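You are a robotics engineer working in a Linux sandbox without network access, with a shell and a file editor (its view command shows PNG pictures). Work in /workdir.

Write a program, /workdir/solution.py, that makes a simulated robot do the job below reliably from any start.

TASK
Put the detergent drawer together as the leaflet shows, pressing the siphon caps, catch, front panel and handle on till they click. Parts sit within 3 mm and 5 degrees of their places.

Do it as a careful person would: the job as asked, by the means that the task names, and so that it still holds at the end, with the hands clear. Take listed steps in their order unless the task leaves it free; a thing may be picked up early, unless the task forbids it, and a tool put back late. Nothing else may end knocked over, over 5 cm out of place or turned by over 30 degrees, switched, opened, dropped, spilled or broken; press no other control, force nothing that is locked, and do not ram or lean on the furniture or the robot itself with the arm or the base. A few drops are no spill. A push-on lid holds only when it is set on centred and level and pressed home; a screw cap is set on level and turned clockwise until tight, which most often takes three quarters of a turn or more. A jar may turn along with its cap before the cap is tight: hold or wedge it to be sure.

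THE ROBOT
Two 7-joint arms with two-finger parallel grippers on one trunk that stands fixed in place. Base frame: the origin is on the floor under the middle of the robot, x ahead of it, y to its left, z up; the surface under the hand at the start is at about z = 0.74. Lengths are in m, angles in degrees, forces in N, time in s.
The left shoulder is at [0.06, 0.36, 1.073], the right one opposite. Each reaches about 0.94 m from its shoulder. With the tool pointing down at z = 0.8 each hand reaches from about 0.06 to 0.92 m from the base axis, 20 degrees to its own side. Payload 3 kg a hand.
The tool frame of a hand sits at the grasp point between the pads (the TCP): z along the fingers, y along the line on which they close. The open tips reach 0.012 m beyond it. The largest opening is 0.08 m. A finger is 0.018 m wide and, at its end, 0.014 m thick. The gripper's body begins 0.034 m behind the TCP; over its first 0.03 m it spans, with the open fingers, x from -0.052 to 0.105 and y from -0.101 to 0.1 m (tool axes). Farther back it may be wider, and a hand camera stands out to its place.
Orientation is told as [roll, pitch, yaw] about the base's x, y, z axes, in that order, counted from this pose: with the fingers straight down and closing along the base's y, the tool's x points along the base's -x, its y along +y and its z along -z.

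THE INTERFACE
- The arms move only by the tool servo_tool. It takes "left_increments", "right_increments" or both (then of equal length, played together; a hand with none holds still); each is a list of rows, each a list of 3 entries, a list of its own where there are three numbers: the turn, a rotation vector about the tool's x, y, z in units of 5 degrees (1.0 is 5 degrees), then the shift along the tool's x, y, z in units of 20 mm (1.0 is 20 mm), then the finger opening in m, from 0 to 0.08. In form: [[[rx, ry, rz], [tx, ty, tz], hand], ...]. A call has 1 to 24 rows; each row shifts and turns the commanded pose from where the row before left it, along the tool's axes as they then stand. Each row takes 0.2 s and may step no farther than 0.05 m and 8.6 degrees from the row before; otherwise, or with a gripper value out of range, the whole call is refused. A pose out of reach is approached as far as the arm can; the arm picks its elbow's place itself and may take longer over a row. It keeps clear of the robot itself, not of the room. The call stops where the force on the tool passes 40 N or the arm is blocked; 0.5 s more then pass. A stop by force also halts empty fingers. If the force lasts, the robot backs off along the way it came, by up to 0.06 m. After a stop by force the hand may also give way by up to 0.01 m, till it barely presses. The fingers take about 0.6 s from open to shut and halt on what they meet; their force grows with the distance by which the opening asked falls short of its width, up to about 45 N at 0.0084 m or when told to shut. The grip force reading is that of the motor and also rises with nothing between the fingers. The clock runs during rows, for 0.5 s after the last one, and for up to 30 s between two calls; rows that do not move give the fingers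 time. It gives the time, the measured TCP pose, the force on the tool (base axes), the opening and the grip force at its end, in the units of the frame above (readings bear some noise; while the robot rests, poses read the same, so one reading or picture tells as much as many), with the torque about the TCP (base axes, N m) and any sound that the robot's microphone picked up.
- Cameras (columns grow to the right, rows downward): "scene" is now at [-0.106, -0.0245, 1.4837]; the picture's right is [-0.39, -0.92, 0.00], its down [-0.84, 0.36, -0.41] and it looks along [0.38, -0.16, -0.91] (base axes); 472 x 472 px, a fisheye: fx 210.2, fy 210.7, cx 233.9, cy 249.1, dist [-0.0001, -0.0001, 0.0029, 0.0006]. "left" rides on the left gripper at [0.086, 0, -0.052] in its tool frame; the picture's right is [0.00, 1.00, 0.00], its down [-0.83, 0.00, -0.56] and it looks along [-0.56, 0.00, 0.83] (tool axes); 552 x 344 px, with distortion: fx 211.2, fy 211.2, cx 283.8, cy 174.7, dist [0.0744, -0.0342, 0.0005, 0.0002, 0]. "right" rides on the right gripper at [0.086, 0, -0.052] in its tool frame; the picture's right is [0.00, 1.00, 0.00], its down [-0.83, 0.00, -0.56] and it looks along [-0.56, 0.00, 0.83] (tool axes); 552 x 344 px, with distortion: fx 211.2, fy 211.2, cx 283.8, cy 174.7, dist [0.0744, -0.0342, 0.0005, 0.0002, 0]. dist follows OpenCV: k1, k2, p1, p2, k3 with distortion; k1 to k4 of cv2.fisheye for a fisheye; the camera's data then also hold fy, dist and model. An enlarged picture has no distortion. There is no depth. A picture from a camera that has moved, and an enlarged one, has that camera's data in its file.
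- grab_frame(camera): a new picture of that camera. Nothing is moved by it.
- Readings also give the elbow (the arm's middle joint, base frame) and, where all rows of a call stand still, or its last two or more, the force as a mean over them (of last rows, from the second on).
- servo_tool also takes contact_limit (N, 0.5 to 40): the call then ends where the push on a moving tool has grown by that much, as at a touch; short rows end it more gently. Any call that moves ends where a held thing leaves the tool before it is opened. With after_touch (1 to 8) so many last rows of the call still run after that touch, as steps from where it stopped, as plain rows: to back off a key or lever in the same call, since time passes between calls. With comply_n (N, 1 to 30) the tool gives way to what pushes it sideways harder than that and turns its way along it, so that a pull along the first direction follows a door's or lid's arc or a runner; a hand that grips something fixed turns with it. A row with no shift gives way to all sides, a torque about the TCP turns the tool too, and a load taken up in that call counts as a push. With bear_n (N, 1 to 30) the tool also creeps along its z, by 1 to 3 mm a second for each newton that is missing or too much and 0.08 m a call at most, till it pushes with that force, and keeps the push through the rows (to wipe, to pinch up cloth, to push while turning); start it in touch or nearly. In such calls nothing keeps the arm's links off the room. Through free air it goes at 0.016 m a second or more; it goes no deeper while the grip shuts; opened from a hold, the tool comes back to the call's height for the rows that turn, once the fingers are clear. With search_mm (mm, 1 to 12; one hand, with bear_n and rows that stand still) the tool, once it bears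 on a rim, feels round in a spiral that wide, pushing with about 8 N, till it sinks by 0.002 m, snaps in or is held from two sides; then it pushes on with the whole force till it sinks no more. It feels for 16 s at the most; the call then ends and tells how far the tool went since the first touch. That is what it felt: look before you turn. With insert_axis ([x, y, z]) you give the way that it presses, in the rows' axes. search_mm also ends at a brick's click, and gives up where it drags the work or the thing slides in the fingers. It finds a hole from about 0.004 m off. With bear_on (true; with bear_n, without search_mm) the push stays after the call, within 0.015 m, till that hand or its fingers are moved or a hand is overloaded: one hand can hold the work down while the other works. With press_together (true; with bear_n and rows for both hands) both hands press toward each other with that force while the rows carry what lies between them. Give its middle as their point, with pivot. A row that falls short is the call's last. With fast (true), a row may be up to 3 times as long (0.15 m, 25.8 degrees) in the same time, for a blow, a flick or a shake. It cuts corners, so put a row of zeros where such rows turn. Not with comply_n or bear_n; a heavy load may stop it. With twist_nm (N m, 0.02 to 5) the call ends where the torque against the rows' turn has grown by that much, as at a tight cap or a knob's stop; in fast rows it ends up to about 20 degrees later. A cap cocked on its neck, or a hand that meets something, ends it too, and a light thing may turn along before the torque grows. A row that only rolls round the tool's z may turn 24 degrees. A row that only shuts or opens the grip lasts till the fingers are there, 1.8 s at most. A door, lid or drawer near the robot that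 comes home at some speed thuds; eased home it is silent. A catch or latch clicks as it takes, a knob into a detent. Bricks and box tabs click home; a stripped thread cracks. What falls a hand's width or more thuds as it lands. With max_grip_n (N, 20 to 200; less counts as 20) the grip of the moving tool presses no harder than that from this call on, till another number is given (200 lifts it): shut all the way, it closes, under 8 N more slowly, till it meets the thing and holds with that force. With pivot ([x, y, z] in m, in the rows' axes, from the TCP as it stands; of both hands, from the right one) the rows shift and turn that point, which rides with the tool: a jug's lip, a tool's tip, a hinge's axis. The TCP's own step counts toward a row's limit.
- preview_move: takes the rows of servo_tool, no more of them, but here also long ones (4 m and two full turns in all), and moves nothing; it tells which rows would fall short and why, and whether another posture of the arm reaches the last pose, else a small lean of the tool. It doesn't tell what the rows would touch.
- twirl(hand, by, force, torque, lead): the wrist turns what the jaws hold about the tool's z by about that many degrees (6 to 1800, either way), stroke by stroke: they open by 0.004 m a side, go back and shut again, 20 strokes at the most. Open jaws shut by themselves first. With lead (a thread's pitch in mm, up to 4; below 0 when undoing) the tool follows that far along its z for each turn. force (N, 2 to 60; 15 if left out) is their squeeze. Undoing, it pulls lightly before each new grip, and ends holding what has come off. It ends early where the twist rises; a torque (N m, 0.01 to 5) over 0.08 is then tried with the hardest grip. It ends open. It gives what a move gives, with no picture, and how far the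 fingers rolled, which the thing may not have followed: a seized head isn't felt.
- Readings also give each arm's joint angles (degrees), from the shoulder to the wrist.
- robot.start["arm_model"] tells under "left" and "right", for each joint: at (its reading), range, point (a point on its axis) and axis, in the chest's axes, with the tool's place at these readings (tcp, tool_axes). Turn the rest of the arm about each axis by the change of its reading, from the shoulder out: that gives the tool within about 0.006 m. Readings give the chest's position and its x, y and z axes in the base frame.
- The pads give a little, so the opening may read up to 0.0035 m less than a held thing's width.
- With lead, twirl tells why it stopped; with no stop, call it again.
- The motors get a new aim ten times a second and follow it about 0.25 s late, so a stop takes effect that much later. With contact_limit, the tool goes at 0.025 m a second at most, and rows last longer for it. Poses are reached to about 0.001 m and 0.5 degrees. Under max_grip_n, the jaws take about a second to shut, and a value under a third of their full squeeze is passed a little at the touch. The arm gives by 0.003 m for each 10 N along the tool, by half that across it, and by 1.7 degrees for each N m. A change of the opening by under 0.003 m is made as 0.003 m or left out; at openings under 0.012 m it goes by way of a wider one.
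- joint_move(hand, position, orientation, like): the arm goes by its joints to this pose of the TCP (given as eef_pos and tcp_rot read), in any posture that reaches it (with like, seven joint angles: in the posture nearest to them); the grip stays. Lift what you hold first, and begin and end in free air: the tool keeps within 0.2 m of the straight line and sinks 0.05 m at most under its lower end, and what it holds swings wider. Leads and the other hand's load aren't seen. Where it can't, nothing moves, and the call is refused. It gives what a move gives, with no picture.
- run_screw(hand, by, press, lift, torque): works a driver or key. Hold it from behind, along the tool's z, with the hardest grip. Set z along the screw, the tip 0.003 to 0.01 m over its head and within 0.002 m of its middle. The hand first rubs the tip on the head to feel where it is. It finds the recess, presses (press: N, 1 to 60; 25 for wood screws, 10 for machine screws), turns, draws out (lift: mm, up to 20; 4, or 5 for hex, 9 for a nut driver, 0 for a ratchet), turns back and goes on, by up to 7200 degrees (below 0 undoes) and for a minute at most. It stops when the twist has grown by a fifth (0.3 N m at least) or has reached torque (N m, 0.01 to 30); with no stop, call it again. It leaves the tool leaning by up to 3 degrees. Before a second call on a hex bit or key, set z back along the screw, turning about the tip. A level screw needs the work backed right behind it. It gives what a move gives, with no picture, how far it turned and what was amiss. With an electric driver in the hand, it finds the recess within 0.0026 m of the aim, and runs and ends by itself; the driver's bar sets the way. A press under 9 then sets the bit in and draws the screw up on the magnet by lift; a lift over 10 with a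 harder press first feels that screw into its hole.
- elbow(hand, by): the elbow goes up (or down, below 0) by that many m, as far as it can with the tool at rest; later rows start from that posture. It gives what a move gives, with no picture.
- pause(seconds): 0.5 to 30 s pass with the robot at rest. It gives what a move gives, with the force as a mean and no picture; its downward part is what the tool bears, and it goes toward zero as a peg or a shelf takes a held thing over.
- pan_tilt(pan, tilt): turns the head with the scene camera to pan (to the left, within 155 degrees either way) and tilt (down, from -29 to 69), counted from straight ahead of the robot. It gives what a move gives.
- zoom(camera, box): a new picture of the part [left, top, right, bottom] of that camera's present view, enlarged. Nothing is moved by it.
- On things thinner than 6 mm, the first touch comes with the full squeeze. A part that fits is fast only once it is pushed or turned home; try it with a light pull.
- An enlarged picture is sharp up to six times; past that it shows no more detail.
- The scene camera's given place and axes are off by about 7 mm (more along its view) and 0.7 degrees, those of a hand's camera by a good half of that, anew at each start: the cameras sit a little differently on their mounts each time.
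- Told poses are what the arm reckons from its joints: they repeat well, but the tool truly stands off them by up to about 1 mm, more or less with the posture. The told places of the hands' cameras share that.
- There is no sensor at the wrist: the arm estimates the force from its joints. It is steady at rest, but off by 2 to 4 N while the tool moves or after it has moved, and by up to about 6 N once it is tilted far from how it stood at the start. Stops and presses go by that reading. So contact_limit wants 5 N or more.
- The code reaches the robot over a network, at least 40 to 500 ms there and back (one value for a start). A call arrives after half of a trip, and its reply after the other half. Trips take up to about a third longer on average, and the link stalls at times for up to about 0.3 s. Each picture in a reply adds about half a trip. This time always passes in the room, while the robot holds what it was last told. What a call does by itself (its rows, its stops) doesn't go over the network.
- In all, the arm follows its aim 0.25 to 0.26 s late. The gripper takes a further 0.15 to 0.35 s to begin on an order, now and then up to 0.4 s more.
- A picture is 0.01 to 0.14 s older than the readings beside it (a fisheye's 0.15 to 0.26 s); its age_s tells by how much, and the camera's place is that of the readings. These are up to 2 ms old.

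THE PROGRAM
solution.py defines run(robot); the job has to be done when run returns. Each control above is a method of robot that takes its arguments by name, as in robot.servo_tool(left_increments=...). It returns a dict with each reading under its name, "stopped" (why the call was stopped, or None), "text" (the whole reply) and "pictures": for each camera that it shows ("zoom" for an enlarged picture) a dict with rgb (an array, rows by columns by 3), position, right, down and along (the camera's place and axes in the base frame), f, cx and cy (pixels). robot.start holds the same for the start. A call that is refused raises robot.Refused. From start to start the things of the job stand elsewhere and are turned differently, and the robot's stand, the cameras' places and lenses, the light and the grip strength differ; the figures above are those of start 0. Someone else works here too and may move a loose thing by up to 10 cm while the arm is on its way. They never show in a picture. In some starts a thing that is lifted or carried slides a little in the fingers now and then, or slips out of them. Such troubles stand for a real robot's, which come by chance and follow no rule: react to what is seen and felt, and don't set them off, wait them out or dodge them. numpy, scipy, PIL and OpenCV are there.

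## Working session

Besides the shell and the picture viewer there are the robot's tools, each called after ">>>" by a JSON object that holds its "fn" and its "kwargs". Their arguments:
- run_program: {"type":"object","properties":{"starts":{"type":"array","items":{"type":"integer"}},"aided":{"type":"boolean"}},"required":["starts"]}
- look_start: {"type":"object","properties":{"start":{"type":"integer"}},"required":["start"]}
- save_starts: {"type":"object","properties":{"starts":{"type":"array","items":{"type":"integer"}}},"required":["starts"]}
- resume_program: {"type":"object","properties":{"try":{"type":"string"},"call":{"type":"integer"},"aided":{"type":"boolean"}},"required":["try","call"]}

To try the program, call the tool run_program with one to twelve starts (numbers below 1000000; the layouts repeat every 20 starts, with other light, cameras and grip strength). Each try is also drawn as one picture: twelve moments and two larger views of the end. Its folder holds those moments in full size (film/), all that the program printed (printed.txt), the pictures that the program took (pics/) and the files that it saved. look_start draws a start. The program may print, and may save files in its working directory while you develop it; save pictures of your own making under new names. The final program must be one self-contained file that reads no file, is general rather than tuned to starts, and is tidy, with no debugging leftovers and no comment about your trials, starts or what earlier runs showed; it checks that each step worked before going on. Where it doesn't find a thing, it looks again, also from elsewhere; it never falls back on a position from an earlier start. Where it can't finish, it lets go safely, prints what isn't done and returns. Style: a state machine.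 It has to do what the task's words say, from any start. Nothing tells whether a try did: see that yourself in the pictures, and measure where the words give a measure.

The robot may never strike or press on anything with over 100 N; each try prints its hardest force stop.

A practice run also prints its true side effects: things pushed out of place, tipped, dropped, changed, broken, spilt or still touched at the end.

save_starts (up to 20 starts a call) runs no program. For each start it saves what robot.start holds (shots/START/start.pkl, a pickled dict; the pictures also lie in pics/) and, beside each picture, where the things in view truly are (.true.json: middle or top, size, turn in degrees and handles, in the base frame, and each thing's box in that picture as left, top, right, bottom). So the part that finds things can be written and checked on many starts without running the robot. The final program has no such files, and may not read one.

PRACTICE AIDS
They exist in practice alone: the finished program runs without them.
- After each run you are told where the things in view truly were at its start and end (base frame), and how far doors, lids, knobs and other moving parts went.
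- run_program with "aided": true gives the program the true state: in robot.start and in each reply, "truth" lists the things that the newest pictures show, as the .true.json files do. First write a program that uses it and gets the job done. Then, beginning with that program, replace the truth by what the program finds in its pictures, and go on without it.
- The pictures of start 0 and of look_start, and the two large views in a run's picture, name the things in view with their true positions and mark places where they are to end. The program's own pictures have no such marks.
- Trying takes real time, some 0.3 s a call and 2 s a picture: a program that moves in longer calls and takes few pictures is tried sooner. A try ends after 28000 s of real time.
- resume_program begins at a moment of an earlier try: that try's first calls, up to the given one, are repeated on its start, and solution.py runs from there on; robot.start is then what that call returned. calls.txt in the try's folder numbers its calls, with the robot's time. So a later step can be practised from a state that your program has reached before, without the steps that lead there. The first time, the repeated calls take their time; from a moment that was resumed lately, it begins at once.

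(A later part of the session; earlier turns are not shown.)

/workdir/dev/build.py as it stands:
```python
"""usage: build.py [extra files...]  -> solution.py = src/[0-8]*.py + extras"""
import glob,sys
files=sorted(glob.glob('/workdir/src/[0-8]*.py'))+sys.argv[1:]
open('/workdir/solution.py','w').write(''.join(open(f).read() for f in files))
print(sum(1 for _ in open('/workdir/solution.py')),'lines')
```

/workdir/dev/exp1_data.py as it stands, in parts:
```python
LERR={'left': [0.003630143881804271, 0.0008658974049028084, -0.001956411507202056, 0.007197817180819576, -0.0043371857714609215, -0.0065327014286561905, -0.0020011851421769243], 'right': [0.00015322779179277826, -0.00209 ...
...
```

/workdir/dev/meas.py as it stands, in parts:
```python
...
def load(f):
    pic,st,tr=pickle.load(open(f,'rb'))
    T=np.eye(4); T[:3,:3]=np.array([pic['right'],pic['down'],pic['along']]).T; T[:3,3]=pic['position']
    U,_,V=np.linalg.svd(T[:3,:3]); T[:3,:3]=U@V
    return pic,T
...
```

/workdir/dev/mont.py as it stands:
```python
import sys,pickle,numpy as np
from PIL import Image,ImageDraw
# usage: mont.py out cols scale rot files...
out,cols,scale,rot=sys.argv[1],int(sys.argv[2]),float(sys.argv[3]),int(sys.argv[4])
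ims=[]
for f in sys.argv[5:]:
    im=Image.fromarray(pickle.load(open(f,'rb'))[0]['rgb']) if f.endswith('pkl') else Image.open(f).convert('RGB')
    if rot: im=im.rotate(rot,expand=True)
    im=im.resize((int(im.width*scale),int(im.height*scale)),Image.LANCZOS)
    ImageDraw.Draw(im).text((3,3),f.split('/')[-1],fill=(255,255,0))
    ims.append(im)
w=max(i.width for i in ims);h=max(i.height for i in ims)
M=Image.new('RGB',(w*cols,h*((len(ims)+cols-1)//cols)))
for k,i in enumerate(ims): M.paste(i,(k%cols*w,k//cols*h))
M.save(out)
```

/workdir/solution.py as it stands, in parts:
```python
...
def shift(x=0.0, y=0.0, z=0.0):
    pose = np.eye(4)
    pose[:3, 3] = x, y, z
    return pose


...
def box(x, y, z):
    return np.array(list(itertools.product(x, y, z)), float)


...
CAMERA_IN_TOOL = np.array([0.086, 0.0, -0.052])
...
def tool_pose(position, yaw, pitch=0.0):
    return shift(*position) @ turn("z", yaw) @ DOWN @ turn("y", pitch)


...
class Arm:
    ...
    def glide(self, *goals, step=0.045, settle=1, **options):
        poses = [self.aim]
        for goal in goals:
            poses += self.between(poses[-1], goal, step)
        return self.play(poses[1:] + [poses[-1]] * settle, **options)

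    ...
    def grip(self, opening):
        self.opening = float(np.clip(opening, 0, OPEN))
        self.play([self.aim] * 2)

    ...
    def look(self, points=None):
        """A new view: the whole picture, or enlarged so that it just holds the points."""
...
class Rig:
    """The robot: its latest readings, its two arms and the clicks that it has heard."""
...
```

```bash
cd /workdir && sed 's/"right joints allow[^"]*"//; s/"left joints allow[^"]*"//' runs/007_start1/printed.txt | grep -v '^at pick\|^lifted\|^off' | cut -c1-220 | head -130
```

```text
== long divider 0.0763068444876754 [578.0 222.0 810.2 | -179.73 0.11 -105.45] [549.4 -59.2 803.0 | 179.92 -0.01 178.25]
gripped left t 10.2 off [-0.4 0.8 -0.1 | 0.03 0.11 -0.05] F [-2.   0.2  0.2] T [-0.21 -0.31 -0.05] w 0.0023 28.7 None []
hover left t 20.7 off [-0.0 0.4 -0.4 | 0.08 -0.01 -0.15] F [-2.1 -0.5 -2.2] T [-0.1  -0.12 -0.05] w 0.0023 29.2 None []
down0 left t 24.7 off [-0.3 -0.6 -1.2 | 0.08 -0.11 -0.15] F [-0.9  0.6 -1.7] T [-0.22  0.03 -0.06] w 0.0023 29.0 stopped in row 16 (left hand): the force on the tool changed by as much as was asked; the commanded pose no
down1 left t 25.9 off [-0.8 -0.9 -1.1 | 0.18 -0.21 -0.15] F [-3.4  1.2  8.1] T [-0.17 -0.21  0.05] w 0.0023 29.6 None []
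opened left t 27.7 off [-0.7 -0.8 -1.1 | 0.08 -0.21 -0.15] F [-1.3 -0.2 -1. ] T [-0.11 -0.1   0.01] w 0.0203 0.0 None []
   truth drawer shell [ 1.  -3.7] [0.74, 0.79] 0 0
   truth long divider [12.9 -0.3] [0.744, 0.806] 0 0
== flap 0.1663703366857276 [540.3 292.3 810.3 | -179.68 0.15 -105.38] [550.7 -14.0 803.1 | -179.99 -0.08 88.25]
gripped left t 41.2 off [-0.8 0.5 4.8 | -0.02 -0.05 0.12] F [-0.9  0.7  0.1] T [-0.11 -0.03 -0.01] w 0.0029 28.7 None []
hover left t 54.5 off [0.5 -0.5 0.1 | 0.29 -0.18 -0.15] F [-0.9  0.1 -1.3] T [-0.04  0.01 -0.02] w 0.0029 29.3 None []
down0 left t 58.7 off [-0.1 0.4 3.5 | 0.29 -0.18 -0.15] F [-1.4  1.  -2.1] T [-0.16 -0.11  0.05] w 0.0029 28.9 stopped in row 17 (left hand): the force on the tool changed by as much as was asked; the commanded pose now 
down1 left t 59.7 off [-0.1 0.2 3.6 | -0.21 -0.18 -0.15] F [-2.3  1.9  0.2] T [-0.17 -0.04  0.1 ] w 0.0029 28.8 None []
opened left t 61.0 off [-0.0 -0.0 4.5 | -0.21 -0.18 -0.15] F [-2.1  2.  -2.1] T [-0.17 -0.16  0.04] w 0.0199 0.1 None []
   truth drawer shell [-1.  -3.8] [0.74, 0.79] 0 0
   truth long divider [10.9 -0.4] [0.744, 0.806] 0 0
   truth liquid flap [-35.2   0.2] [0.744, 0.806] 180 0
== short divider 0.17792357565178965 [509.6 181.2 810.2 | 179.95 0.03 -105.45] [548.3 -92.5 803.0 | -179.99 -0.08 88.25]
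gripped left t 73.9 off [0.2 0.4 0.5 | -0.05 -0.07 0.15] F [-1.9  0.2 -1.5] T [-0.07 -0.19 -0.05] w 0.0023 29.1 None []
hover left t 87.1 off [-0.5 0.1 0.3 | -0.01 -0.38 0.35] F [ 0.   0.7 -1.9] T [-0.22  0.07  0.09] w 0.0023 29.0 None []
down0 left t 91.2 off [-0.5 0.3 -0.6 | -0.01 -0.28 0.35] F [-0.7  0.7 -1.6] T [-0.18  0.06 -0.01] w 0.0023 28.6 stopped in row 17 (left hand): the force on the tool changed by as much as was asked; the commanded pose now
down1 left t 92.4 off [-0.7 0.3 -0.6 | -0.21 -0.28 -0.15] F [-2.5  1.8  9.1] T [-0.22  0.1  -0.09] w 0.0023 28.5 None []
opened left t 94.2 off [-0.6 0.3 -0.6 | -0.21 -0.28 -0.15] F [-1.8  0.1 -2.3] T [-0.03 -0.05 -0.05] w 0.0203 0.0 None []
   truth drawer shell [-0.  -3.7] [0.74, 0.79] 0 0
   truth long divider [11.9 -0.4] [0.744, 0.806] 0 0
   truth short divider [45.9 -0.3] [0.744, 0.806] 180 0
   truth liquid flap [-34.2   0.2] [0.744, 0.806] 180 0
== cap 0.0906144993747851 [541.7 -309.2 772.9 | 180.00 0.01 132.90] [618.3 -94.3 778.0 | 179.92 0.03 -151.75]
gripped right t 108.3 off [-0.1 -0.1 -0.2 | 0.10 0.11 0.00] F [-0.5 -0.3 -0.2] T [-0.09 -0.04  0.18] w 0.0196 28.9 None []
hover right t 117.8 off [0.0 -0.2 -0.3 | 0.08 -0.07 -0.15] F [-0.7 -0.1  0. ] T [ 0.   -0.01  0.02] w 0.0195 28.8 None []
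down0 right t 120.6 off [-0.6 0.1 -3.4 | 0.08 -0.07 -0.15] F [-0.4 -0.4  0.8] T [-0.06 -0.05  0.13] w 0.0195 28.6 stopped in row 10 (right hand): the force on the tool changed by as much as was asked; the commanded pose 
down1 right t 121.7 off [-0.8 -0.4 -3.1 | 0.08 -0.27 0.25] F [-3.  0. 13.] T [-0.16  0.01  0.13] w 0.0195 29.1 None []
press right t 124.0 off [-2.7 -1.2 -2.1 | 0.18 -0.77 0.25] F [-1.4 -0.3  5.1] T [-0.18 -0.06  0.18] w 0.0195 29.4 stopped in row 8 (right hand): the force on the tool changed by as much as was asked; the commanded pose n
opened right t 125.8 off [-2.9 -1.3 -3.7 | 0.18 -0.87 0.15] F [-1.1  0.4  3.6] T [-0.17 -0.12  0.1 ] w 0.0302 0.0 None []
   truth drawer shell [-1.1 -1.8] [0.74, 0.79] 0 0
   truth long divider [10.8  1.6] [0.744, 0.806] 0 0
   truth short divider [44.8  1.7] [0.744, 0.806] 180 0
   truth liquid flap [-34.2   2.2] [0.744, 0.806] 179 0
   truth siphon cap [44.7 71.7] [0.747, 0.78] 89 0
== cap 0.27971087698024155 [477.0 -235.0 773.0 | 180.00 0.00 180.00] [493.4 -90.5 778.0 | 179.92 -0.01 178.25]
gripped right t 136.3 off [0.8 0.8 0.3 | -0.00 0.10 -0.10] F [0.1 0.3 1. ] T [-0.14  0.05  0.16] w 0.0198 28.9 None []
hover right t 145.8 off [-0.4 -0.5 -0.6 | -0.12 0.29 -0.25] F [-0.4 -0.9 -1.8] T [-0.01 -0.06 -0.03] w 0.0198 29.1 None []
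down0 right t 148.5 off [0.3 0.8 -3.2 | -0.12 0.29 -0.25] F [-1.1 -0.2 -0.1] T [-0.11 -0.12  0.06] w 0.0198 28.4 stopped in row 10 (right hand): the force on the tool changed by as much as was asked; the commanded pose n
down1 right t 149.7 off [-0.1 0.6 -3.0 | -0.02 -0.21 0.25] F [-1.  -1.5  4.6] T [ 0.03 -0.03  0.02] w 0.0198 29.6 stopped in row 3 (right hand): the force on the tool changed by as much as was asked; the commanded pose n
press right t 151.9 off [-0.9 1.3 -1.7 | -0.02 -0.61 0.25] F [-5.4 -2.5 26.1] T [-0.27 -0.1   0.03] w 0.0198 28.5 None [, 'heard: snap']
opened right t 158.1 off [-1.2 1.2 -2.2 | -0.02 -0.71 0.55] F [ 1.2  0.1 -0.2] T [-0.01  0.05 -0.07] w 0.0293 0.1 None []
   truth drawer shell [-1.  -4.8] [0.74, 0.79] 0 0
   truth long divider [10.9 -1.4] [0.744, 0.806] 0 0
   truth short divider [44.9 -0.3] [0.744, 0.806] -179 0
   truth liquid flap [-34.1  -0.8] [0.744, 0.806] -179 0
   truth siphon cap [44.7 69.7] [0.747, 0.78] 90 0
   truth siphon cap [ 44.5 -54.4] [0.747, 0.78] 10 0
== insert 0.01917425099341415 [587.0 -227.8 798.2 | -180.00 0.01 162.58] [494.1 -90.8 801.0 | 179.92 -0.01 178.25]
gripped right t 170.4 off [-0.6 -0.1 0.1 | -0.10 -0.09 0.08] F [ 0.4 -1.1  0.4] T [0.08 0.13 0.06] w 0.0034 29.2 None []
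hover right t 178.4 off [0.3 -0.1 -0.1 | -0.02 0.09 -0.15] F [-1.6 -0.6  0.8] T [ 0.02 -0.09  0.17] w 0.0034 28.9 None []
down0 right t 182.4 off [-1.1 0.9 -2.6 | -0.12 0.49 -0.25] F [-1.7  0.   0.6] T [-0.1  -0.08  0.  ] w 0.0034 29.6 stopped in row 16 (right hand): the force on the tool changed by as much as was asked; the commanded pose 
down1 right t 183.6 off [-0.4 0.8 -2.2 | -0.12 -0.21 -0.25] F [-3.9 -1.  13.5] T [-0.13 -0.33  0.  ] w 0.0034 29.2 None []
opened right t 185.3 off [-0.3 0.8 -2.2 | -0.12 -0.21 -0.35] F [-0.8 -1.5  0.3] T [ 0.02 -0.06 -0.04] w 0.0204 0.0 None []
   truth drawer shell [-1.  -4.8] [0.74, 0.79] 0 0
   truth long divider [10.9 -1.4] [0.744, 0.806] 0 0
   truth short divider [44.9 -0.3] [0.744, 0.806] -179 0
   truth liquid flap [-34.1  -0.8] [0.744, 0.806] -179 0
   truth softener insert [ 44.5 -54.4] [0.744, 0.804] 0 0
   truth siphon cap [44.8 68.7] [0.747, 0.78] 90 0
   truth siphon cap [ 44.6 -55.4] [0.747, 0.78] 10 0
== catch 0.4518302355562609 [499.4 -390.2 767.0 | 179.98 0.00 124.23] [659.3 -15.6 800.1 | 179.99 0.08 -91.75]
gripped right t 198.6 off [0.3 -3.1 5.6 | 0.22 0.00 0.03] F [-1.4  0.4  2. ] T [-0.14 -0.06  0.2 ] w 0.0155 29.2 None []
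hover right t 211.5 off [-0.2 -0.1 0.9 | 0.01 -0.12 -0.05] F [ 0.   0.3 -0.7] T [-0.17 -0.1  -0.05] w 0.0155 28.9 None []
down0 right t 213.5 off [0.6 0.1 -10.2 | 0.11 0.08 -0.05] F [-1.3 -1.5 -0.2] T [ 0.06 -0.03  0.11] w 0.0155 29.3 stopped in row 7 (right hand): the force on the tool changed by as much as was asked; the commanded pose no
down1 right t 214.9 off [0.2 -0.2 -10.0 | -0.29 0.28 0.05] F [-1.2  0.2  0.2] T [-0.03  0.03  0.14] w 0.0155 29.1 stopped in row 4 (right hand): the force on the tool changed by as much as was asked; the commanded pose n
press right t 217.1 off [-0.2 -0.6 -9.9 | 0.01 0.48 0.05] F [-6.6 -3.2 21.4] T [-0.27  0.2   0.17] w 0.0155 29.3 None []
opened right t 218.7 off [-0.2 -0.6 -9.8 | -0.09 0.48 0.05] F [-2.4  0.9  0. ] T [-0.13 -0.15  0.09] w 0.0295 0.1 None []
   truth drawer shell [-1.  -4.8] [0.74, 0.79] 0 0
   truth long divider [10.9 -0.4] [0.744, 0.806] 0 0
   truth short divider [44.9 -0.3] [0.744, 0.806] -179 0
   truth liquid flap [-34.1  -0.8] [0.744, 0.806] -179 0
   truth softener insert [ 44.5 -54.4] [0.744, 0.804] 0 0
   truth siphon cap [43.8 69.7] [0.747, 0.78] 90 0
   truth siphon cap [ 44.5 -54.4] [0.747, 0.78] 10 0
   truth stop catch [-39.5 109.1] [0.775, 0.817] -177 30
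== panel 0.19720043488742317 [631.3 207.4 803.5 | 179.62 -0.11 74.55] [429.0 -43.5 794.1 | -179.99 -0.08 88.25]
gripped left t 237.3 off [0.9 -0.2 4.4 | 0.38 0.39 0.46] F [-2.3  0.8 -2.3] T [-0.07 -0.12 -0.04] w 0.0065 28.7 None []
hover left t 247.3 off [0.0 -0.1 0.7 | -0.01 -0.08 -0.15] F [-3.2 -0.8 -3.3] T [ 0.01 -0.25  0.03] w 0.0065 29.5 None []
down0 left t 249.1 off [-0.0 0.0 -44.9 | -0.21 0.22 -0.05] F [-1.4 -0.7 -1.8] T [ 0.09 -0.13  0.09] w 0.0065 28.9 stopped in row 5 (left hand): the force on the tool changed by as much as was asked; the commanded pose no
opened left t 250.4 off [-0.0 0.0 -44.9 | -0.21 0.22 -0.15] F [-1.6 -0.4 -1.9] T [ 0.06 -0.13  0.08] w 0.0225 0.3 None []
push left t 258.9 off [0.3 0.1 4.2 | 0.19 0.22 -0.05] F [-2.7  0.6 -0.2] T [-0.18 -0.25  0.02] w 0.0 20.3 stopped in row 12 (left hand): the force on the tool changed by as much as was asked; the commanded pose now lies 
push left t 261.0 off [-0.5 0.9 4.6 | -0.01 0.02 -0.05] F [-2.4 -0.1  1.8] T [ 0.19 -0.29  0.05] w 0.0 20.3 stopped in row 7 (left hand): the force on the tool changed by as much as was asked; the commanded pose now lies
push left t 263.4 off [-1.0 1.4 4.8 | -0.61 -0.18 -0.15] F [-2.9 -0.1  3.4] T [ 0.04 -0.23 -0.04] w 0.0 19.8 stopped in row 9 (left hand): the force on the tool changed by as much as was asked; the commanded pose now lie
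   truth drawer shell [-1.  -3.8] [0.74, 0.79] 0 0
   truth long divider [10.9 -0.4] [0.744, 0.806] 0 0
   truth short divider [44.9  0.7] [0.744, 0.806] 180 0
   truth liquid flap [-34.2   0.2] [0.744, 0.806] -179 0
   truth softener insert [ 44.5 -53.4] [0.744, 0.804] 0 0
   truth siphon cap [44.7 69.7] [0.747, 0.78] 90 0
   truth siphon cap [ 44.5 -54.4] [0.747, 0.78] 10 0
   truth stop catch [-38.5 109.2] [0.775, 0.817] -177 30
== handle 0.18308074998196738 [593.0 -348.4 765.0 | 179.93 -0.03 -85.17] [421.0 -43.3 814.1 | 179.99 0.08 -91.75]
gripped right t 283.6 off [0.8 1.1 -1.1 | 0.07 0.28 -0.17] F [0.2 1.  0.9] T [-0.28  0.01  0.12] w 0.0279 29.1 None []
hover right t 293.9 off [-0.0 -0.6 -0.6 | 0.01 -0.22 0.05] F [-0.4  0.6 -0.1] T [-0.27  0.05 -0.1 ] w 0.0279 29.2 None []
down0 right t 296.8 off [1.2 1.5 4.4 | -0.09 0.28 0.05] F [ 0.5 -0.2  0.1] T [-0.13  0.01  0.14] w 0.0279 28.9 None []
down1 right t 297.8 off [1.2 1.5 4.4 | -0.09 0.28 0.05] F [0.5 0.  0.1] T [-0.14  0.03  0.14] w 0.0279 29.2 None []
press right t 300.0 off [1.0 1.6 12.5 | 0.31 0.38 0.25] F [-3.8 -1.2 10.5] T [-0.18 -0.21  0.06] w 0.0279 28.7 None []
opened right t 301.8 off [1.0 1.6 12.0 | 0.41 0.28 0.25] F [-0.9  0.8  1.3] T [-0.14 -0.08  0.11] w 0.0449 0.0 None []
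   truth drawer shell [-2.2  3.2] [0.74, 0.79] 0 0
   truth long divider [9.7 6.6] [0.744, 0.806] 0 0
   truth short divider [43.7  6.6] [0.744, 0.806] 180 0
   truth liquid flap [-35.4   7.2] [0.744, 0.806] 179 0
   truth softener insert [ 42.3 -47.4] [0.744, 0.804] 0 0
   truth siphon cap [43.5 76.6] [0.747, 0.78] 89 0
   truth siphon cap [ 42.3 -47.4] [0.747, 0.78] 10 0
   truth stop catch [-39.7 117.1] [0.775, 0.817] -177 30
   truth pull handle [-1.000e-01 -1.328e+02] [0.736, 0.77] 1 14
```

View /workdir/runs/007_start1/film.png

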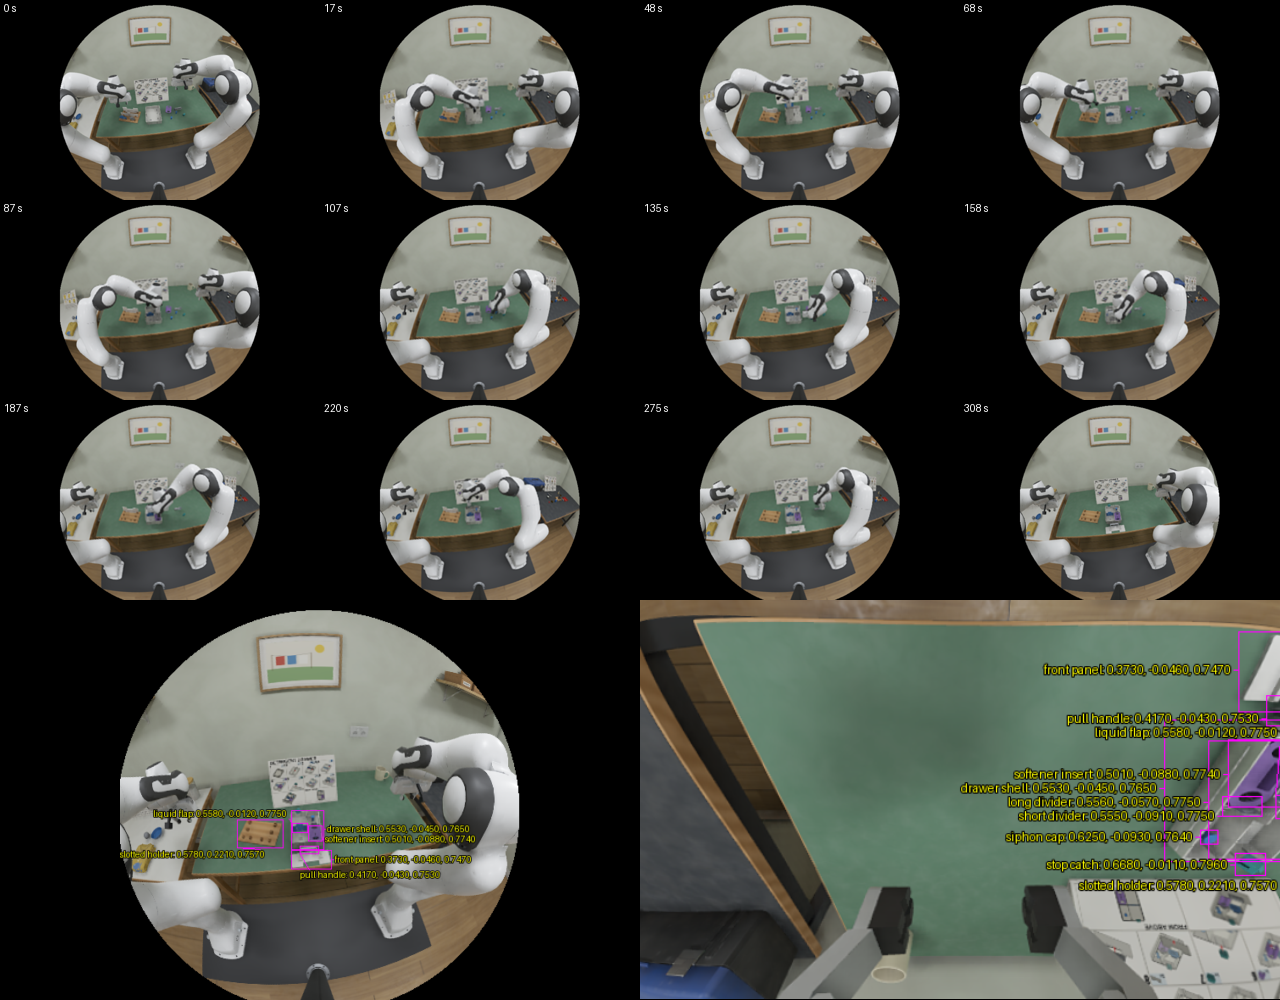

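```bash
cd /workdir && sed 's/"right joints allow[^"]*"//; s/"left joints allow[^"]*"//' runs/007_start1/printed.txt | grep '^at pick\|^lifted\|^off\|^==' | cut -c1-150; grep -n 'heard' runs/007_start1/printed.txt | sed 's/"right joints allow[^"]*"//' | cut -c1-900; grep '^down0' runs/007_start1/printed.txt | head -1; python3 dev/mont.py /tmp/a.png 3 1 180 runs/007_start1/{long*hover,long*done,flap_hover,cap_hover,cap_done,insert_hover,catch_hover,catch_done,panel_hover,panel_done,handle_hover,insert_done}.pkl
```

```text
== long divider 0.0763068444876754 [578.0 222.0 810.2 | -179.73 0.11 -105.45] [549.4 -59.2 803.0 | 179.92 -0.01 178.25]
at pick left t 8.9 off [-0.4 0.9 -0.0 | -0.07 0.11 -0.05] F [-2.4  0.4 -0.6] T [-0.07 -0.31 -0.01] w 0.0195 0.1 None []
lifted left t 12.0 off [0.4 0.8 0.3 | -0.07 0.11 -0.05] F [-1.9 -0.2 -2.8] T [ 0.03 -0.16  0.03] w 0.0023 28.9 None []
off left t 29.3 off [0.3 0.1 -45.8 | 0.08 -0.21 -0.15] F [-0.7  0.3 -2.1] T [-0.05  0.07 -0.2 ] w 0.0203 0.1 None []
== flap 0.1663703366857276 [540.3 292.3 810.3 | -179.68 0.15 -105.38] [550.7 -14.0 803.1 | -179.99 -0.08 88.25]
at pick left t 40.0 off [-0.8 0.4 4.8 | -0.02 -0.05 0.12] F [-0.9  0.6 -0.2] T [-0.13 -0.05  0.02] w 0.0203 0.2 None []
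lifted left t 42.9 off [-0.5 -0.4 4.7 | -0.02 -0.05 0.12] F [-0.7  0.  -2.6] T [-0.09  0.01 -0.09] w 0.0029 28.8 None []
off left t 62.6 off [0.3 -0.3 -45.5 | -0.21 -0.18 -0.25] F [-1.2 -0.3 -1.1] T [-0.07 -0.09 -0.15] w 0.0199 0.0 None []
== short divider 0.17792357565178965 [509.6 181.2 810.2 | 179.95 0.03 -105.45] [548.3 -92.5 803.0 | -179.99 -0.08 88.25]
at pick left t 72.5 off [0.2 0.4 0.6 | -0.05 -0.07 0.15] F [-2.   0.2 -1.5] T [-0.07 -0.2  -0.06] w 0.0199 0.0 None []
lifted left t 75.7 off [-0.1 0.4 0.4 | -0.05 -0.07 0.15] F [-1.3 -0.5 -2.2] T [-0.04  0.05 -0.07] w 0.0023 28.9 None []
off left t 95.8 off [-0.2 0.2 -45.8 | -0.21 -0.28 -0.15] F [-1.5 -1.  -0.7] T [ 0.11 -0.14 -0.05] w 0.0203 0.0 None []
== cap 0.0906144993747851 [541.7 -309.2 772.9 | 180.00 0.01 132.90] [618.3 -94.3 778.0 | 179.92 0.03 -151.75]
at pick right t 106.9 off [-0.1 -0.1 -0.2 | 0.10 0.11 0.10] F [-0.3 -0.3 -0.3] T [-0.08 -0.04  0.18] w 0.0345 0.0 None []
lifted right t 110.1 off [0.2 0.4 0.3 | 0.10 0.11 0.10] F [-0.1  0.6 -0.6] T [-0.1   0.05  0.03] w 0.0196 28.8 None []
off right t 127.5 off [-2.8 -0.4 -51.3 | 0.18 -0.77 0.15] F [0.4 0.6 0.3] T [-0.15  0.03 -0.09] w 0.0335 0.1 None []
== cap 0.27971087698024155 [477.0 -235.0 773.0 | 180.00 0.00 180.00] [493.4 -90.5 778.0 | 179.92 -0.01 178.25]
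at pick right t 134.9 off [0.8 0.8 0.4 | -0.00 0.10 -0.10] F [0.1 0.3 1. ] T [-0.14  0.06  0.15] w 0.0335 0.1 None []
lifted right t 138.1 off [0.7 0.6 0.3 | -0.00 0.20 -0.10] F [ 0.1  0.1 -1.9] T [-0.12  0.04 -0.09] w 0.0198 29.0 None []
off right t 159.7 off [0.3 0.3 -40.4 | -0.12 -0.21 0.05] F [ 0.3  1.1 -0.7] T [-0.14  0.03  0.01] w 0.0338 0.0 None []
== insert 0.01917425099341415 [587.0 -227.8 798.2 | -180.00 0.01 162.58] [494.1 -90.8 801.0 | 179.92 -0.01 178.25]
at pick right t 169.0 off [-0.7 -0.1 -0.0 | -0.10 -0.09 0.08] F [ 0.3 -1.1  0.5] T [0.08 0.11 0.06] w 0.0198 0.1 None []
lifted right t 172.1 off [-0.7 -0.4 -0.1 | -0.10 -0.09 0.08] F [ 0.8  0.  -1.3] T [-0.08  0.13 -0.01] w 0.0034 29.0 None []
off right t 186.9 off [0.4 -0.7 -46.6 | -0.22 0.29 0.25] F [-0.8 -0.5 -0.9] T [-0.2   0.02 -0.09] w 0.0204 0.1 None []
== catch 0.4518302355562609 [499.4 -390.2 767.0 | 179.98 0.00 124.23] [659.3 -15.6 800.1 | 179.99 0.08 -91.75]
at pick right t 197.2 off [0.3 -3.1 5.6 | 0.22 0.00 0.03] F [-1.3  0.7  1.9] T [-0.12 -0.03  0.21] w 0.0304 0.1 None []
lifted right t 200.3 off [0.3 -2.5 5.2 | 0.52 0.20 0.13] F [ 0.3 -1.  -0.3] T [ 0.01  0.04 -0.06] w 0.0155 28.8 None []
off right t 220.3 off [1.2 0.3 -47.6 | -0.29 0.08 0.05] F [ 0.1 -0.1 -0.5] T [-0.11  0.1   0.03] w 0.0295 0.1 None []
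== panel 0.19720043488742317 [631.3 207.4 803.5 | 179.62 -0.11 74.55] [429.0 -43.5 794.1 | -179.99 -0.08 88.25]
at pick left t 235.9 off [0.5 -0.1 4.4 | 0.38 0.39 0.46] F [-2.3  0.7 -2.6] T [-0.12 -0.13 -0.02] w 0.0203 0.0 None []
lifted left t 239.0 off [0.7 0.7 4.1 | 0.38 0.39 0.46] F [-1.5  0.1 -3.2] T [-0.03 -0.07 -0.13] w 0.0065 29.2 None []
off left t 252.0 off [0.4 -0.1 -95.2 | 0.19 0.22 -0.05] F [-2.6 -0.3 -3.5] T [-0.07 -0.12 -0.06] w 0.0225 0.0 None [, 'heard: thud']
== handle 0.18308074998196738 [593.0 -348.4 765.0 | 179.93 -0.03 -85.17] [421.0 -43.3 814.1 | 179.99 0.08 -91.75]
at pick right t 281.7 off [0.8 1.0 -1.0 | 0.07 0.28 -0.17] F [0.2 1.  0.8] T [-0.25  0.01  0.12] w 0.0445 0.0 None []
lifted right t 285.4 off [0.0 0.9 -1.0 | 0.07 0.28 -0.17] F [ 0.9 -0.1 -1.5] T [-0.12  0.09 -0.09] w 0.0279 29.3 None []
off right t 303.4 off [1.0 1.9 -33.0 | -0.09 0.28 -0.25] F [-2.   0.2 -1.2] T [-0.13 -0.2   0.01] w 0.0449 0.0 None []
44:press right t 124.0 off [-2.7 -1.2 -2.1 | 0.18 -0.77 0.25] F [-1.4 -0.3  5.1] T [-0.18 -0.06  0.18] w 0.0195 29.4 stopped in row 8 (right hand): the force on the tool changed by as much as was asked; the commanded pose now lies on the row's line, as far along as the tool got [, 'heard: snap', "stopped in row 8 (right hand): the force on the tool changed by as much as was asked; the commanded pose now lies on the row's line, as far along as the tool got"]
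59:press right t 151.9 off [-0.9 1.3 -1.7 | -0.02 -0.61 0.25] F [-5.4 -2.5 26.1] T [-0.27 -0.1   0.03] w 0.0198 28.5 None [, 'heard: snap']
109:off left t 252.0 off [0.4 -0.1 -95.2 | 0.19 0.22 -0.05] F [-2.6 -0.3 -3.5] T [-0.07 -0.12 -0.06] w 0.0225 0.0 None ["left joints allow a turn about the tool's z of: [200.0, -170.0]", 'heard: thud']
down0 left t 24.7 off [-0.3 -0.6 -1.2 | 0.08 -0.11 -0.15] F [-0.9  0.6 -1.7] T [-0.22  0.03 -0.06] w 0.0023 29.0 stopped in row 16 (left hand): the force on the tool changed by as much as was asked; the commanded pose now lies on the row's line, as far along as the tool got ["left joints allow a turn about the tool's z of: [280.0, -110.0]", "stopped in row 16 (left hand): the force on the tool changed by as much as was asked; the commanded pose now lies on the row's line, as far along as the tool got"]
```

View /tmp/a.png

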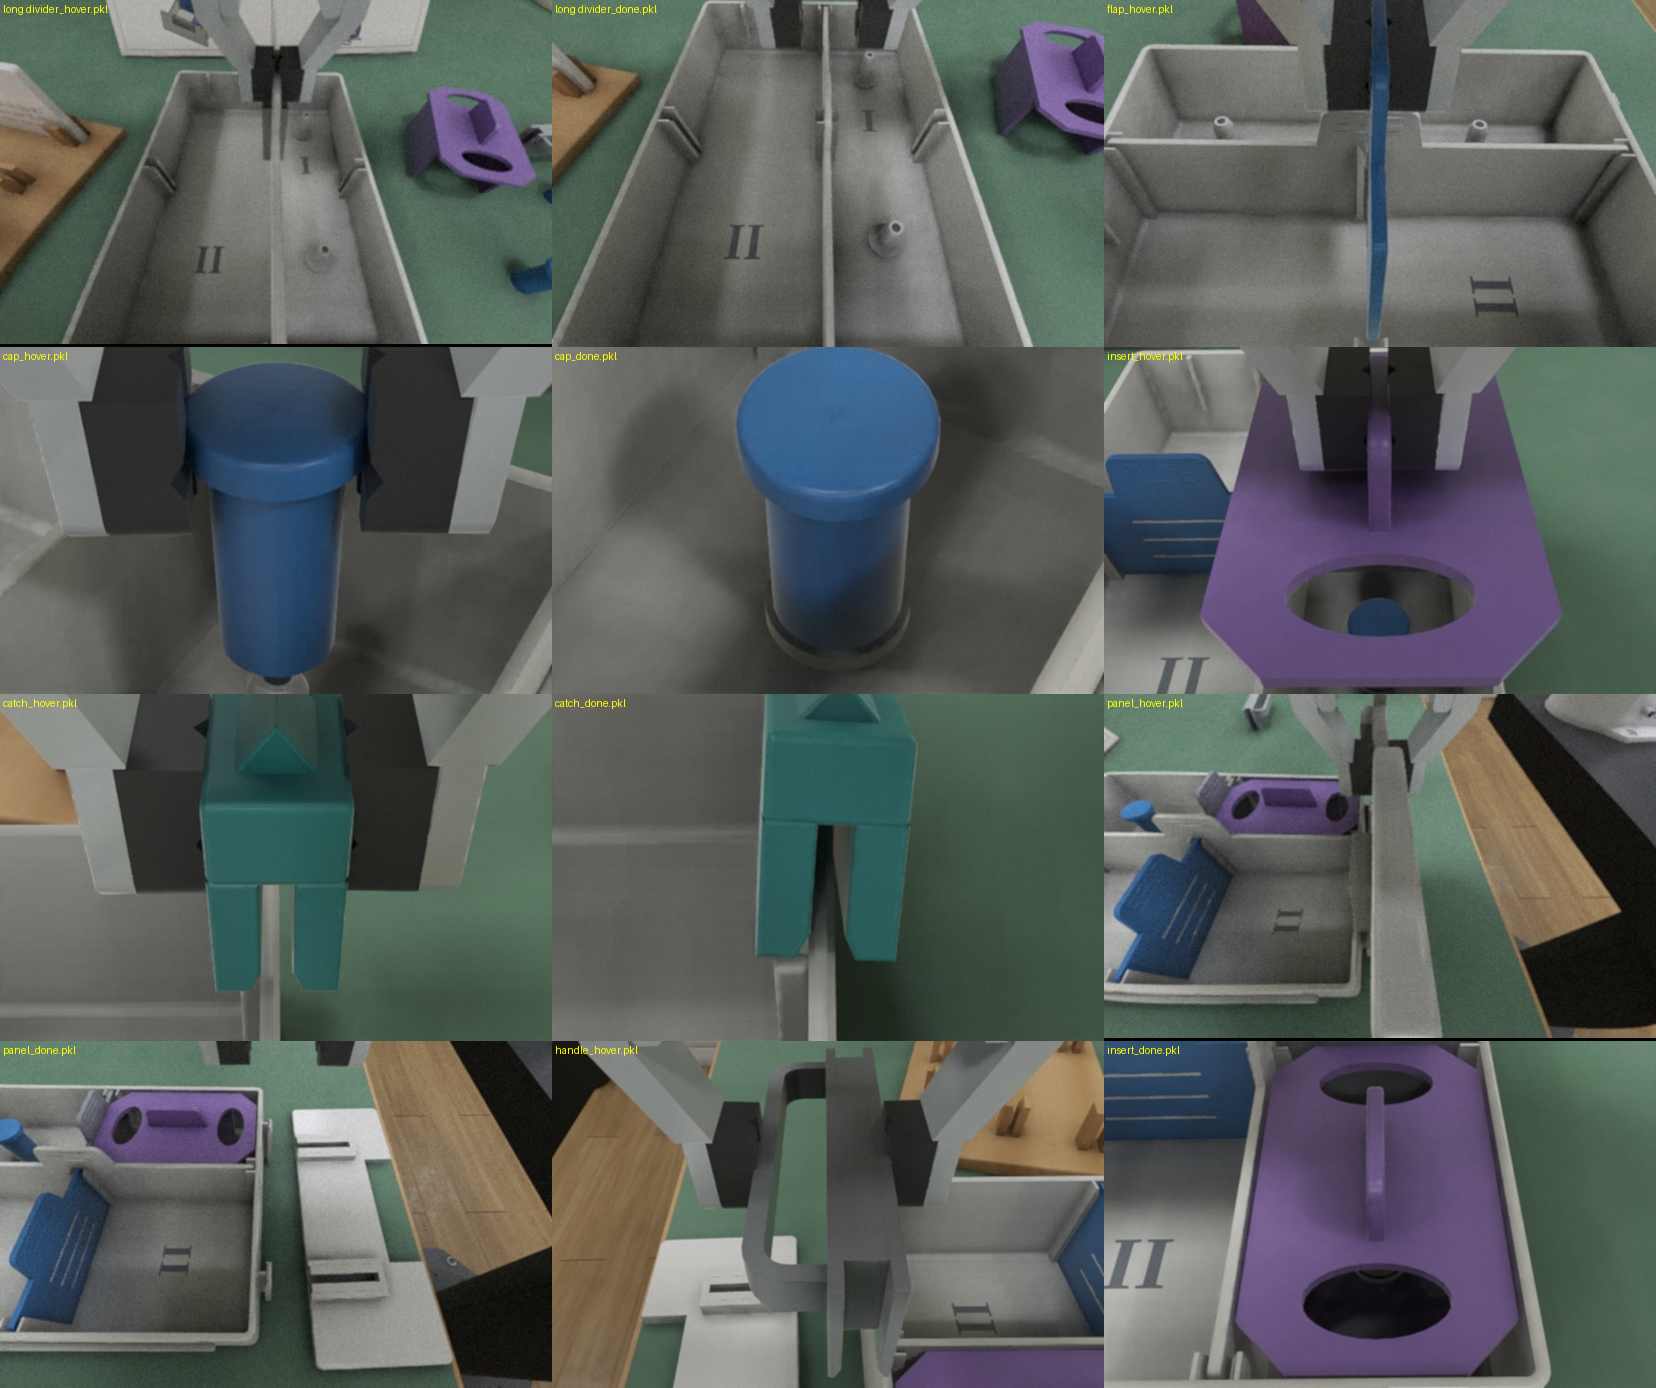

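```bash
cd /workdir && grep -n ' 27[0-9]\.\| 26[3-9]\.' runs/007_start1/calls.txt
cat > dev/exp2.py <<'E'

import pickle
def snap(rig,tag,a,pts):
    v=a.look(pts); pickle.dump((dict(rgb=v.rgb,position=v.told[:3,3],right=v.told[:3,0],down=v.told[:3,1],along=v.told[:3,2],f=v.f,cx=v.middle[0],cy=v.middle[1],dist=v.bend),{k:x for k,x in rig.readings.items() if k!='pictures'},rig.readings.get('truth')),open(tag+'.pkl','wb'))
def run(robot):
    st=pickle.load(open('/workdir/shots/1/start.pkl','rb'))
    print(robot.start.keys(), robot.start['pictures'].keys())
    now=dict(robot.start); robot.start=st
    rig=Rig(robot); rig.readings.update(now); L,R=rig.arms
    for a in rig.arms: a.lens.error=np.array(LERR[a.name]); a.aim=a.pose
    print(rig.readings.get('truth'))
    L.grip(0.08); L.glide(shift(0,0,0.15)@L.aim, L.parking)
    P=np.array([0.375,-0.095,0.752])
    for i,(yaw,pitch,d) in enumerate([(0,34,0.16),(180,0,0.15),(180,-20,0.15),(90,0,0.15),(0,0,0.15),(140,-10,0.15)]):
        T=tool_pose((0,0,0),yaw,pitch); look=T[:3,:3]@np.array([-0.56,0,0.83])
        T[:3,3]=P-look*d-T[:3,:3]@CAMERA_IN_TOOL
        R.glide(shift(0,0,0.05)@R.aim,shift(0,0,0.05)@T,T,settle=2)
        snap(rig,'P%d'%i,R,P+box((-.035,.035),(-.025,.025),(0,0)))
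E
python3 dev/build.py dev/exp1_data.py dev/exp2.py
```

```text
153:153 263.4 s servo_tool
154:154 265.0 s servo_tool
155:155 266.4 s servo_tool
156:156 270.6 s servo_tool
157:157 275.4 s servo_tool
158:158 276.6 s servo_tool
159:159 277.7 s servo_tool
160:160 278.9 s servo_tool
761 lines
```

>>> {"fn": "resume_program", "kwargs": {"try": "runs/007_start1", "call": 156, "aided": true}}

```text
start 1: the program ran to its end; ended at 304 s after 16 calls; force stops 0; side effects: none; picture: runs/008_start1/film.png
truly, at the start (base frame, m): drawer shell middle [0.546, -0.047, 0.765], turned -92.0 degrees; long divider middle [0.578, 0.221, 0.781], turned -15.0 degrees; short divider middle [0.51, 0.18, 0.781], turned -105.0 degrees; liquid flap middle [0.541, 0.291, 0.781], turned -105.0 degrees; softener insert middle [0.587, -0.227, 0.77], turned -108.0 degrees; siphon cap middle [0.542, -0.309, 0.756], turned -77.0 degrees; siphon cap middle [0.477, -0.235, 0.756], turned -81.0 degrees; stop catch middle [0.499, -0.39, 0.755], turned -56.0 degrees; front panel middle [0.635, 0.205, 0.788], turned -105.0 degrees; pull handle middle [0.593, -0.348, 0.754], turned -85.0 degrees; slotted holder middle [0.578, 0.221, 0.757], turned -105.0 degrees
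truly, at the end (base frame, m): drawer shell middle [0.546, -0.046, 0.765], turned -92.0 degrees; long divider middle [0.549, -0.058, 0.775], turned -92.0 degrees; short divider middle [0.549, -0.092, 0.775], turned 88.0 degrees; liquid flap middle [0.551, -0.013, 0.775], turned 89.0 degrees; softener insert middle [0.495, -0.09, 0.774], turned -92.0 degrees; front panel middle [0.373, -0.046, 0.747], turned -89.0 degrees; slotted holder middle [0.578, 0.221, 0.757], turned -106.0 degrees
dict_keys(['stopped', 'text', 't', 'left_eef_pos', 'left_tcp_rot', 'left_contact_force', 'left_ft_torque', 'left_grip_width', 'left_grip_force', 'left_joint angles', 'left_elbow', 'right_eef_pos', 'right_tcp_rot', 'right_contact_force', 'right_ft_torque', 'right_grip_width', 'right_grip_force', 'right_joint angles', 'right_elbow', "left joints allow a turn about the tool's z of", 'chest position', 'chest axes', 'head pan, tilt', 'truth', 'pictures', 'arm_model']) dict_keys([])
[{'name': 'drawer shell', 'centre': [0.546, -0.046, 0.765], 'size': [0.167, 0.227, 0.05], 'yaw': -92.0, 'tilt': 0, 'foot_top_z': [0.74, 0.79]}, {'name': 'long divider', 'centre': [0.549, -0.058, 0.775], 'size': [0.013, 0.213, 0.062], 'yaw': -92.0, 'tilt': 0, 'foot_top_z': [0.744, 0.806]}, {'name': 'short divider', 'centre': [0.549, -0.092, 0.775], 'size': [0.062, 0.003, 0.062], 'yaw': 88.0, 'tilt': 0, 'foot_top_z': [0.744, 0.806]}, {'name': 'liquid flap', 'centre': [0.551, -0.013, 0.775], 'size': [0.086, 0.003, 0.062], 'yaw': 89.0, 'tilt': 0, 'foot_top_z': [0.744, 0.806]}, {'name': 'softener insert', 'centre': [0.495, -0.09, 0.774], 'size': [0.062, 0.104, 0.06], 'yaw': -92.0, 'tilt': 0, 'foot_top_z': [0.744, 0.804]}, {'name': 'siphon cap', 'centre': [0.618, -0.094, 0.764], 'size': [0.021, 0.021, 0.033], 'yaw':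 -2.0, 'tilt': 0, 'foot_top_z': [0.747, 0.78]}, {'name': 'siphon cap', 'centre': [0.494, -0.09, 0.764], 'size': [0.021, 0.021, 0.033], 'yaw': -82.0, 'tilt': 0, 'foot_top_z': [0.747, 0.78]}, {'name': 'stop catch', 'centre': [0.66, -0.012, 0.796], 'size': [0.028, 0.016, 0.031], 'yaw': 91.0, 'tilt': 30, 'foot_top_z': [0.775, 0.817]}, {'name': 'front panel', 'centre': [0.373, -0.046, 0.747], 'size': [0.19, 0.014, 0.076], 'yaw': -89.0, 'tilt': 90, 'foot_top_z': [0.74, 0.754]}, {'name': 'pull handle', 'centre': [0.593, -0.348, 0.754], 'size': [0.092, 0.029, 0.028], 'yaw': -85.0, 'tilt': 0, 'foot_top_z': [0.74, 0.768]}, {'name': 'slotted holder', 'centre': [0.578, 0.221, 0.757], 'size': [0.23, 0.16, 0.034], 'yaw': -106.0, 'tilt': 0, 'foot_top_z': [0.74, 0.774]}]
```

```bash
cd /workdir && python3 dev/mont.py /tmp/a.png 3 1 0 runs/008_start1/P*.pkl
```

```text
(no output)
```

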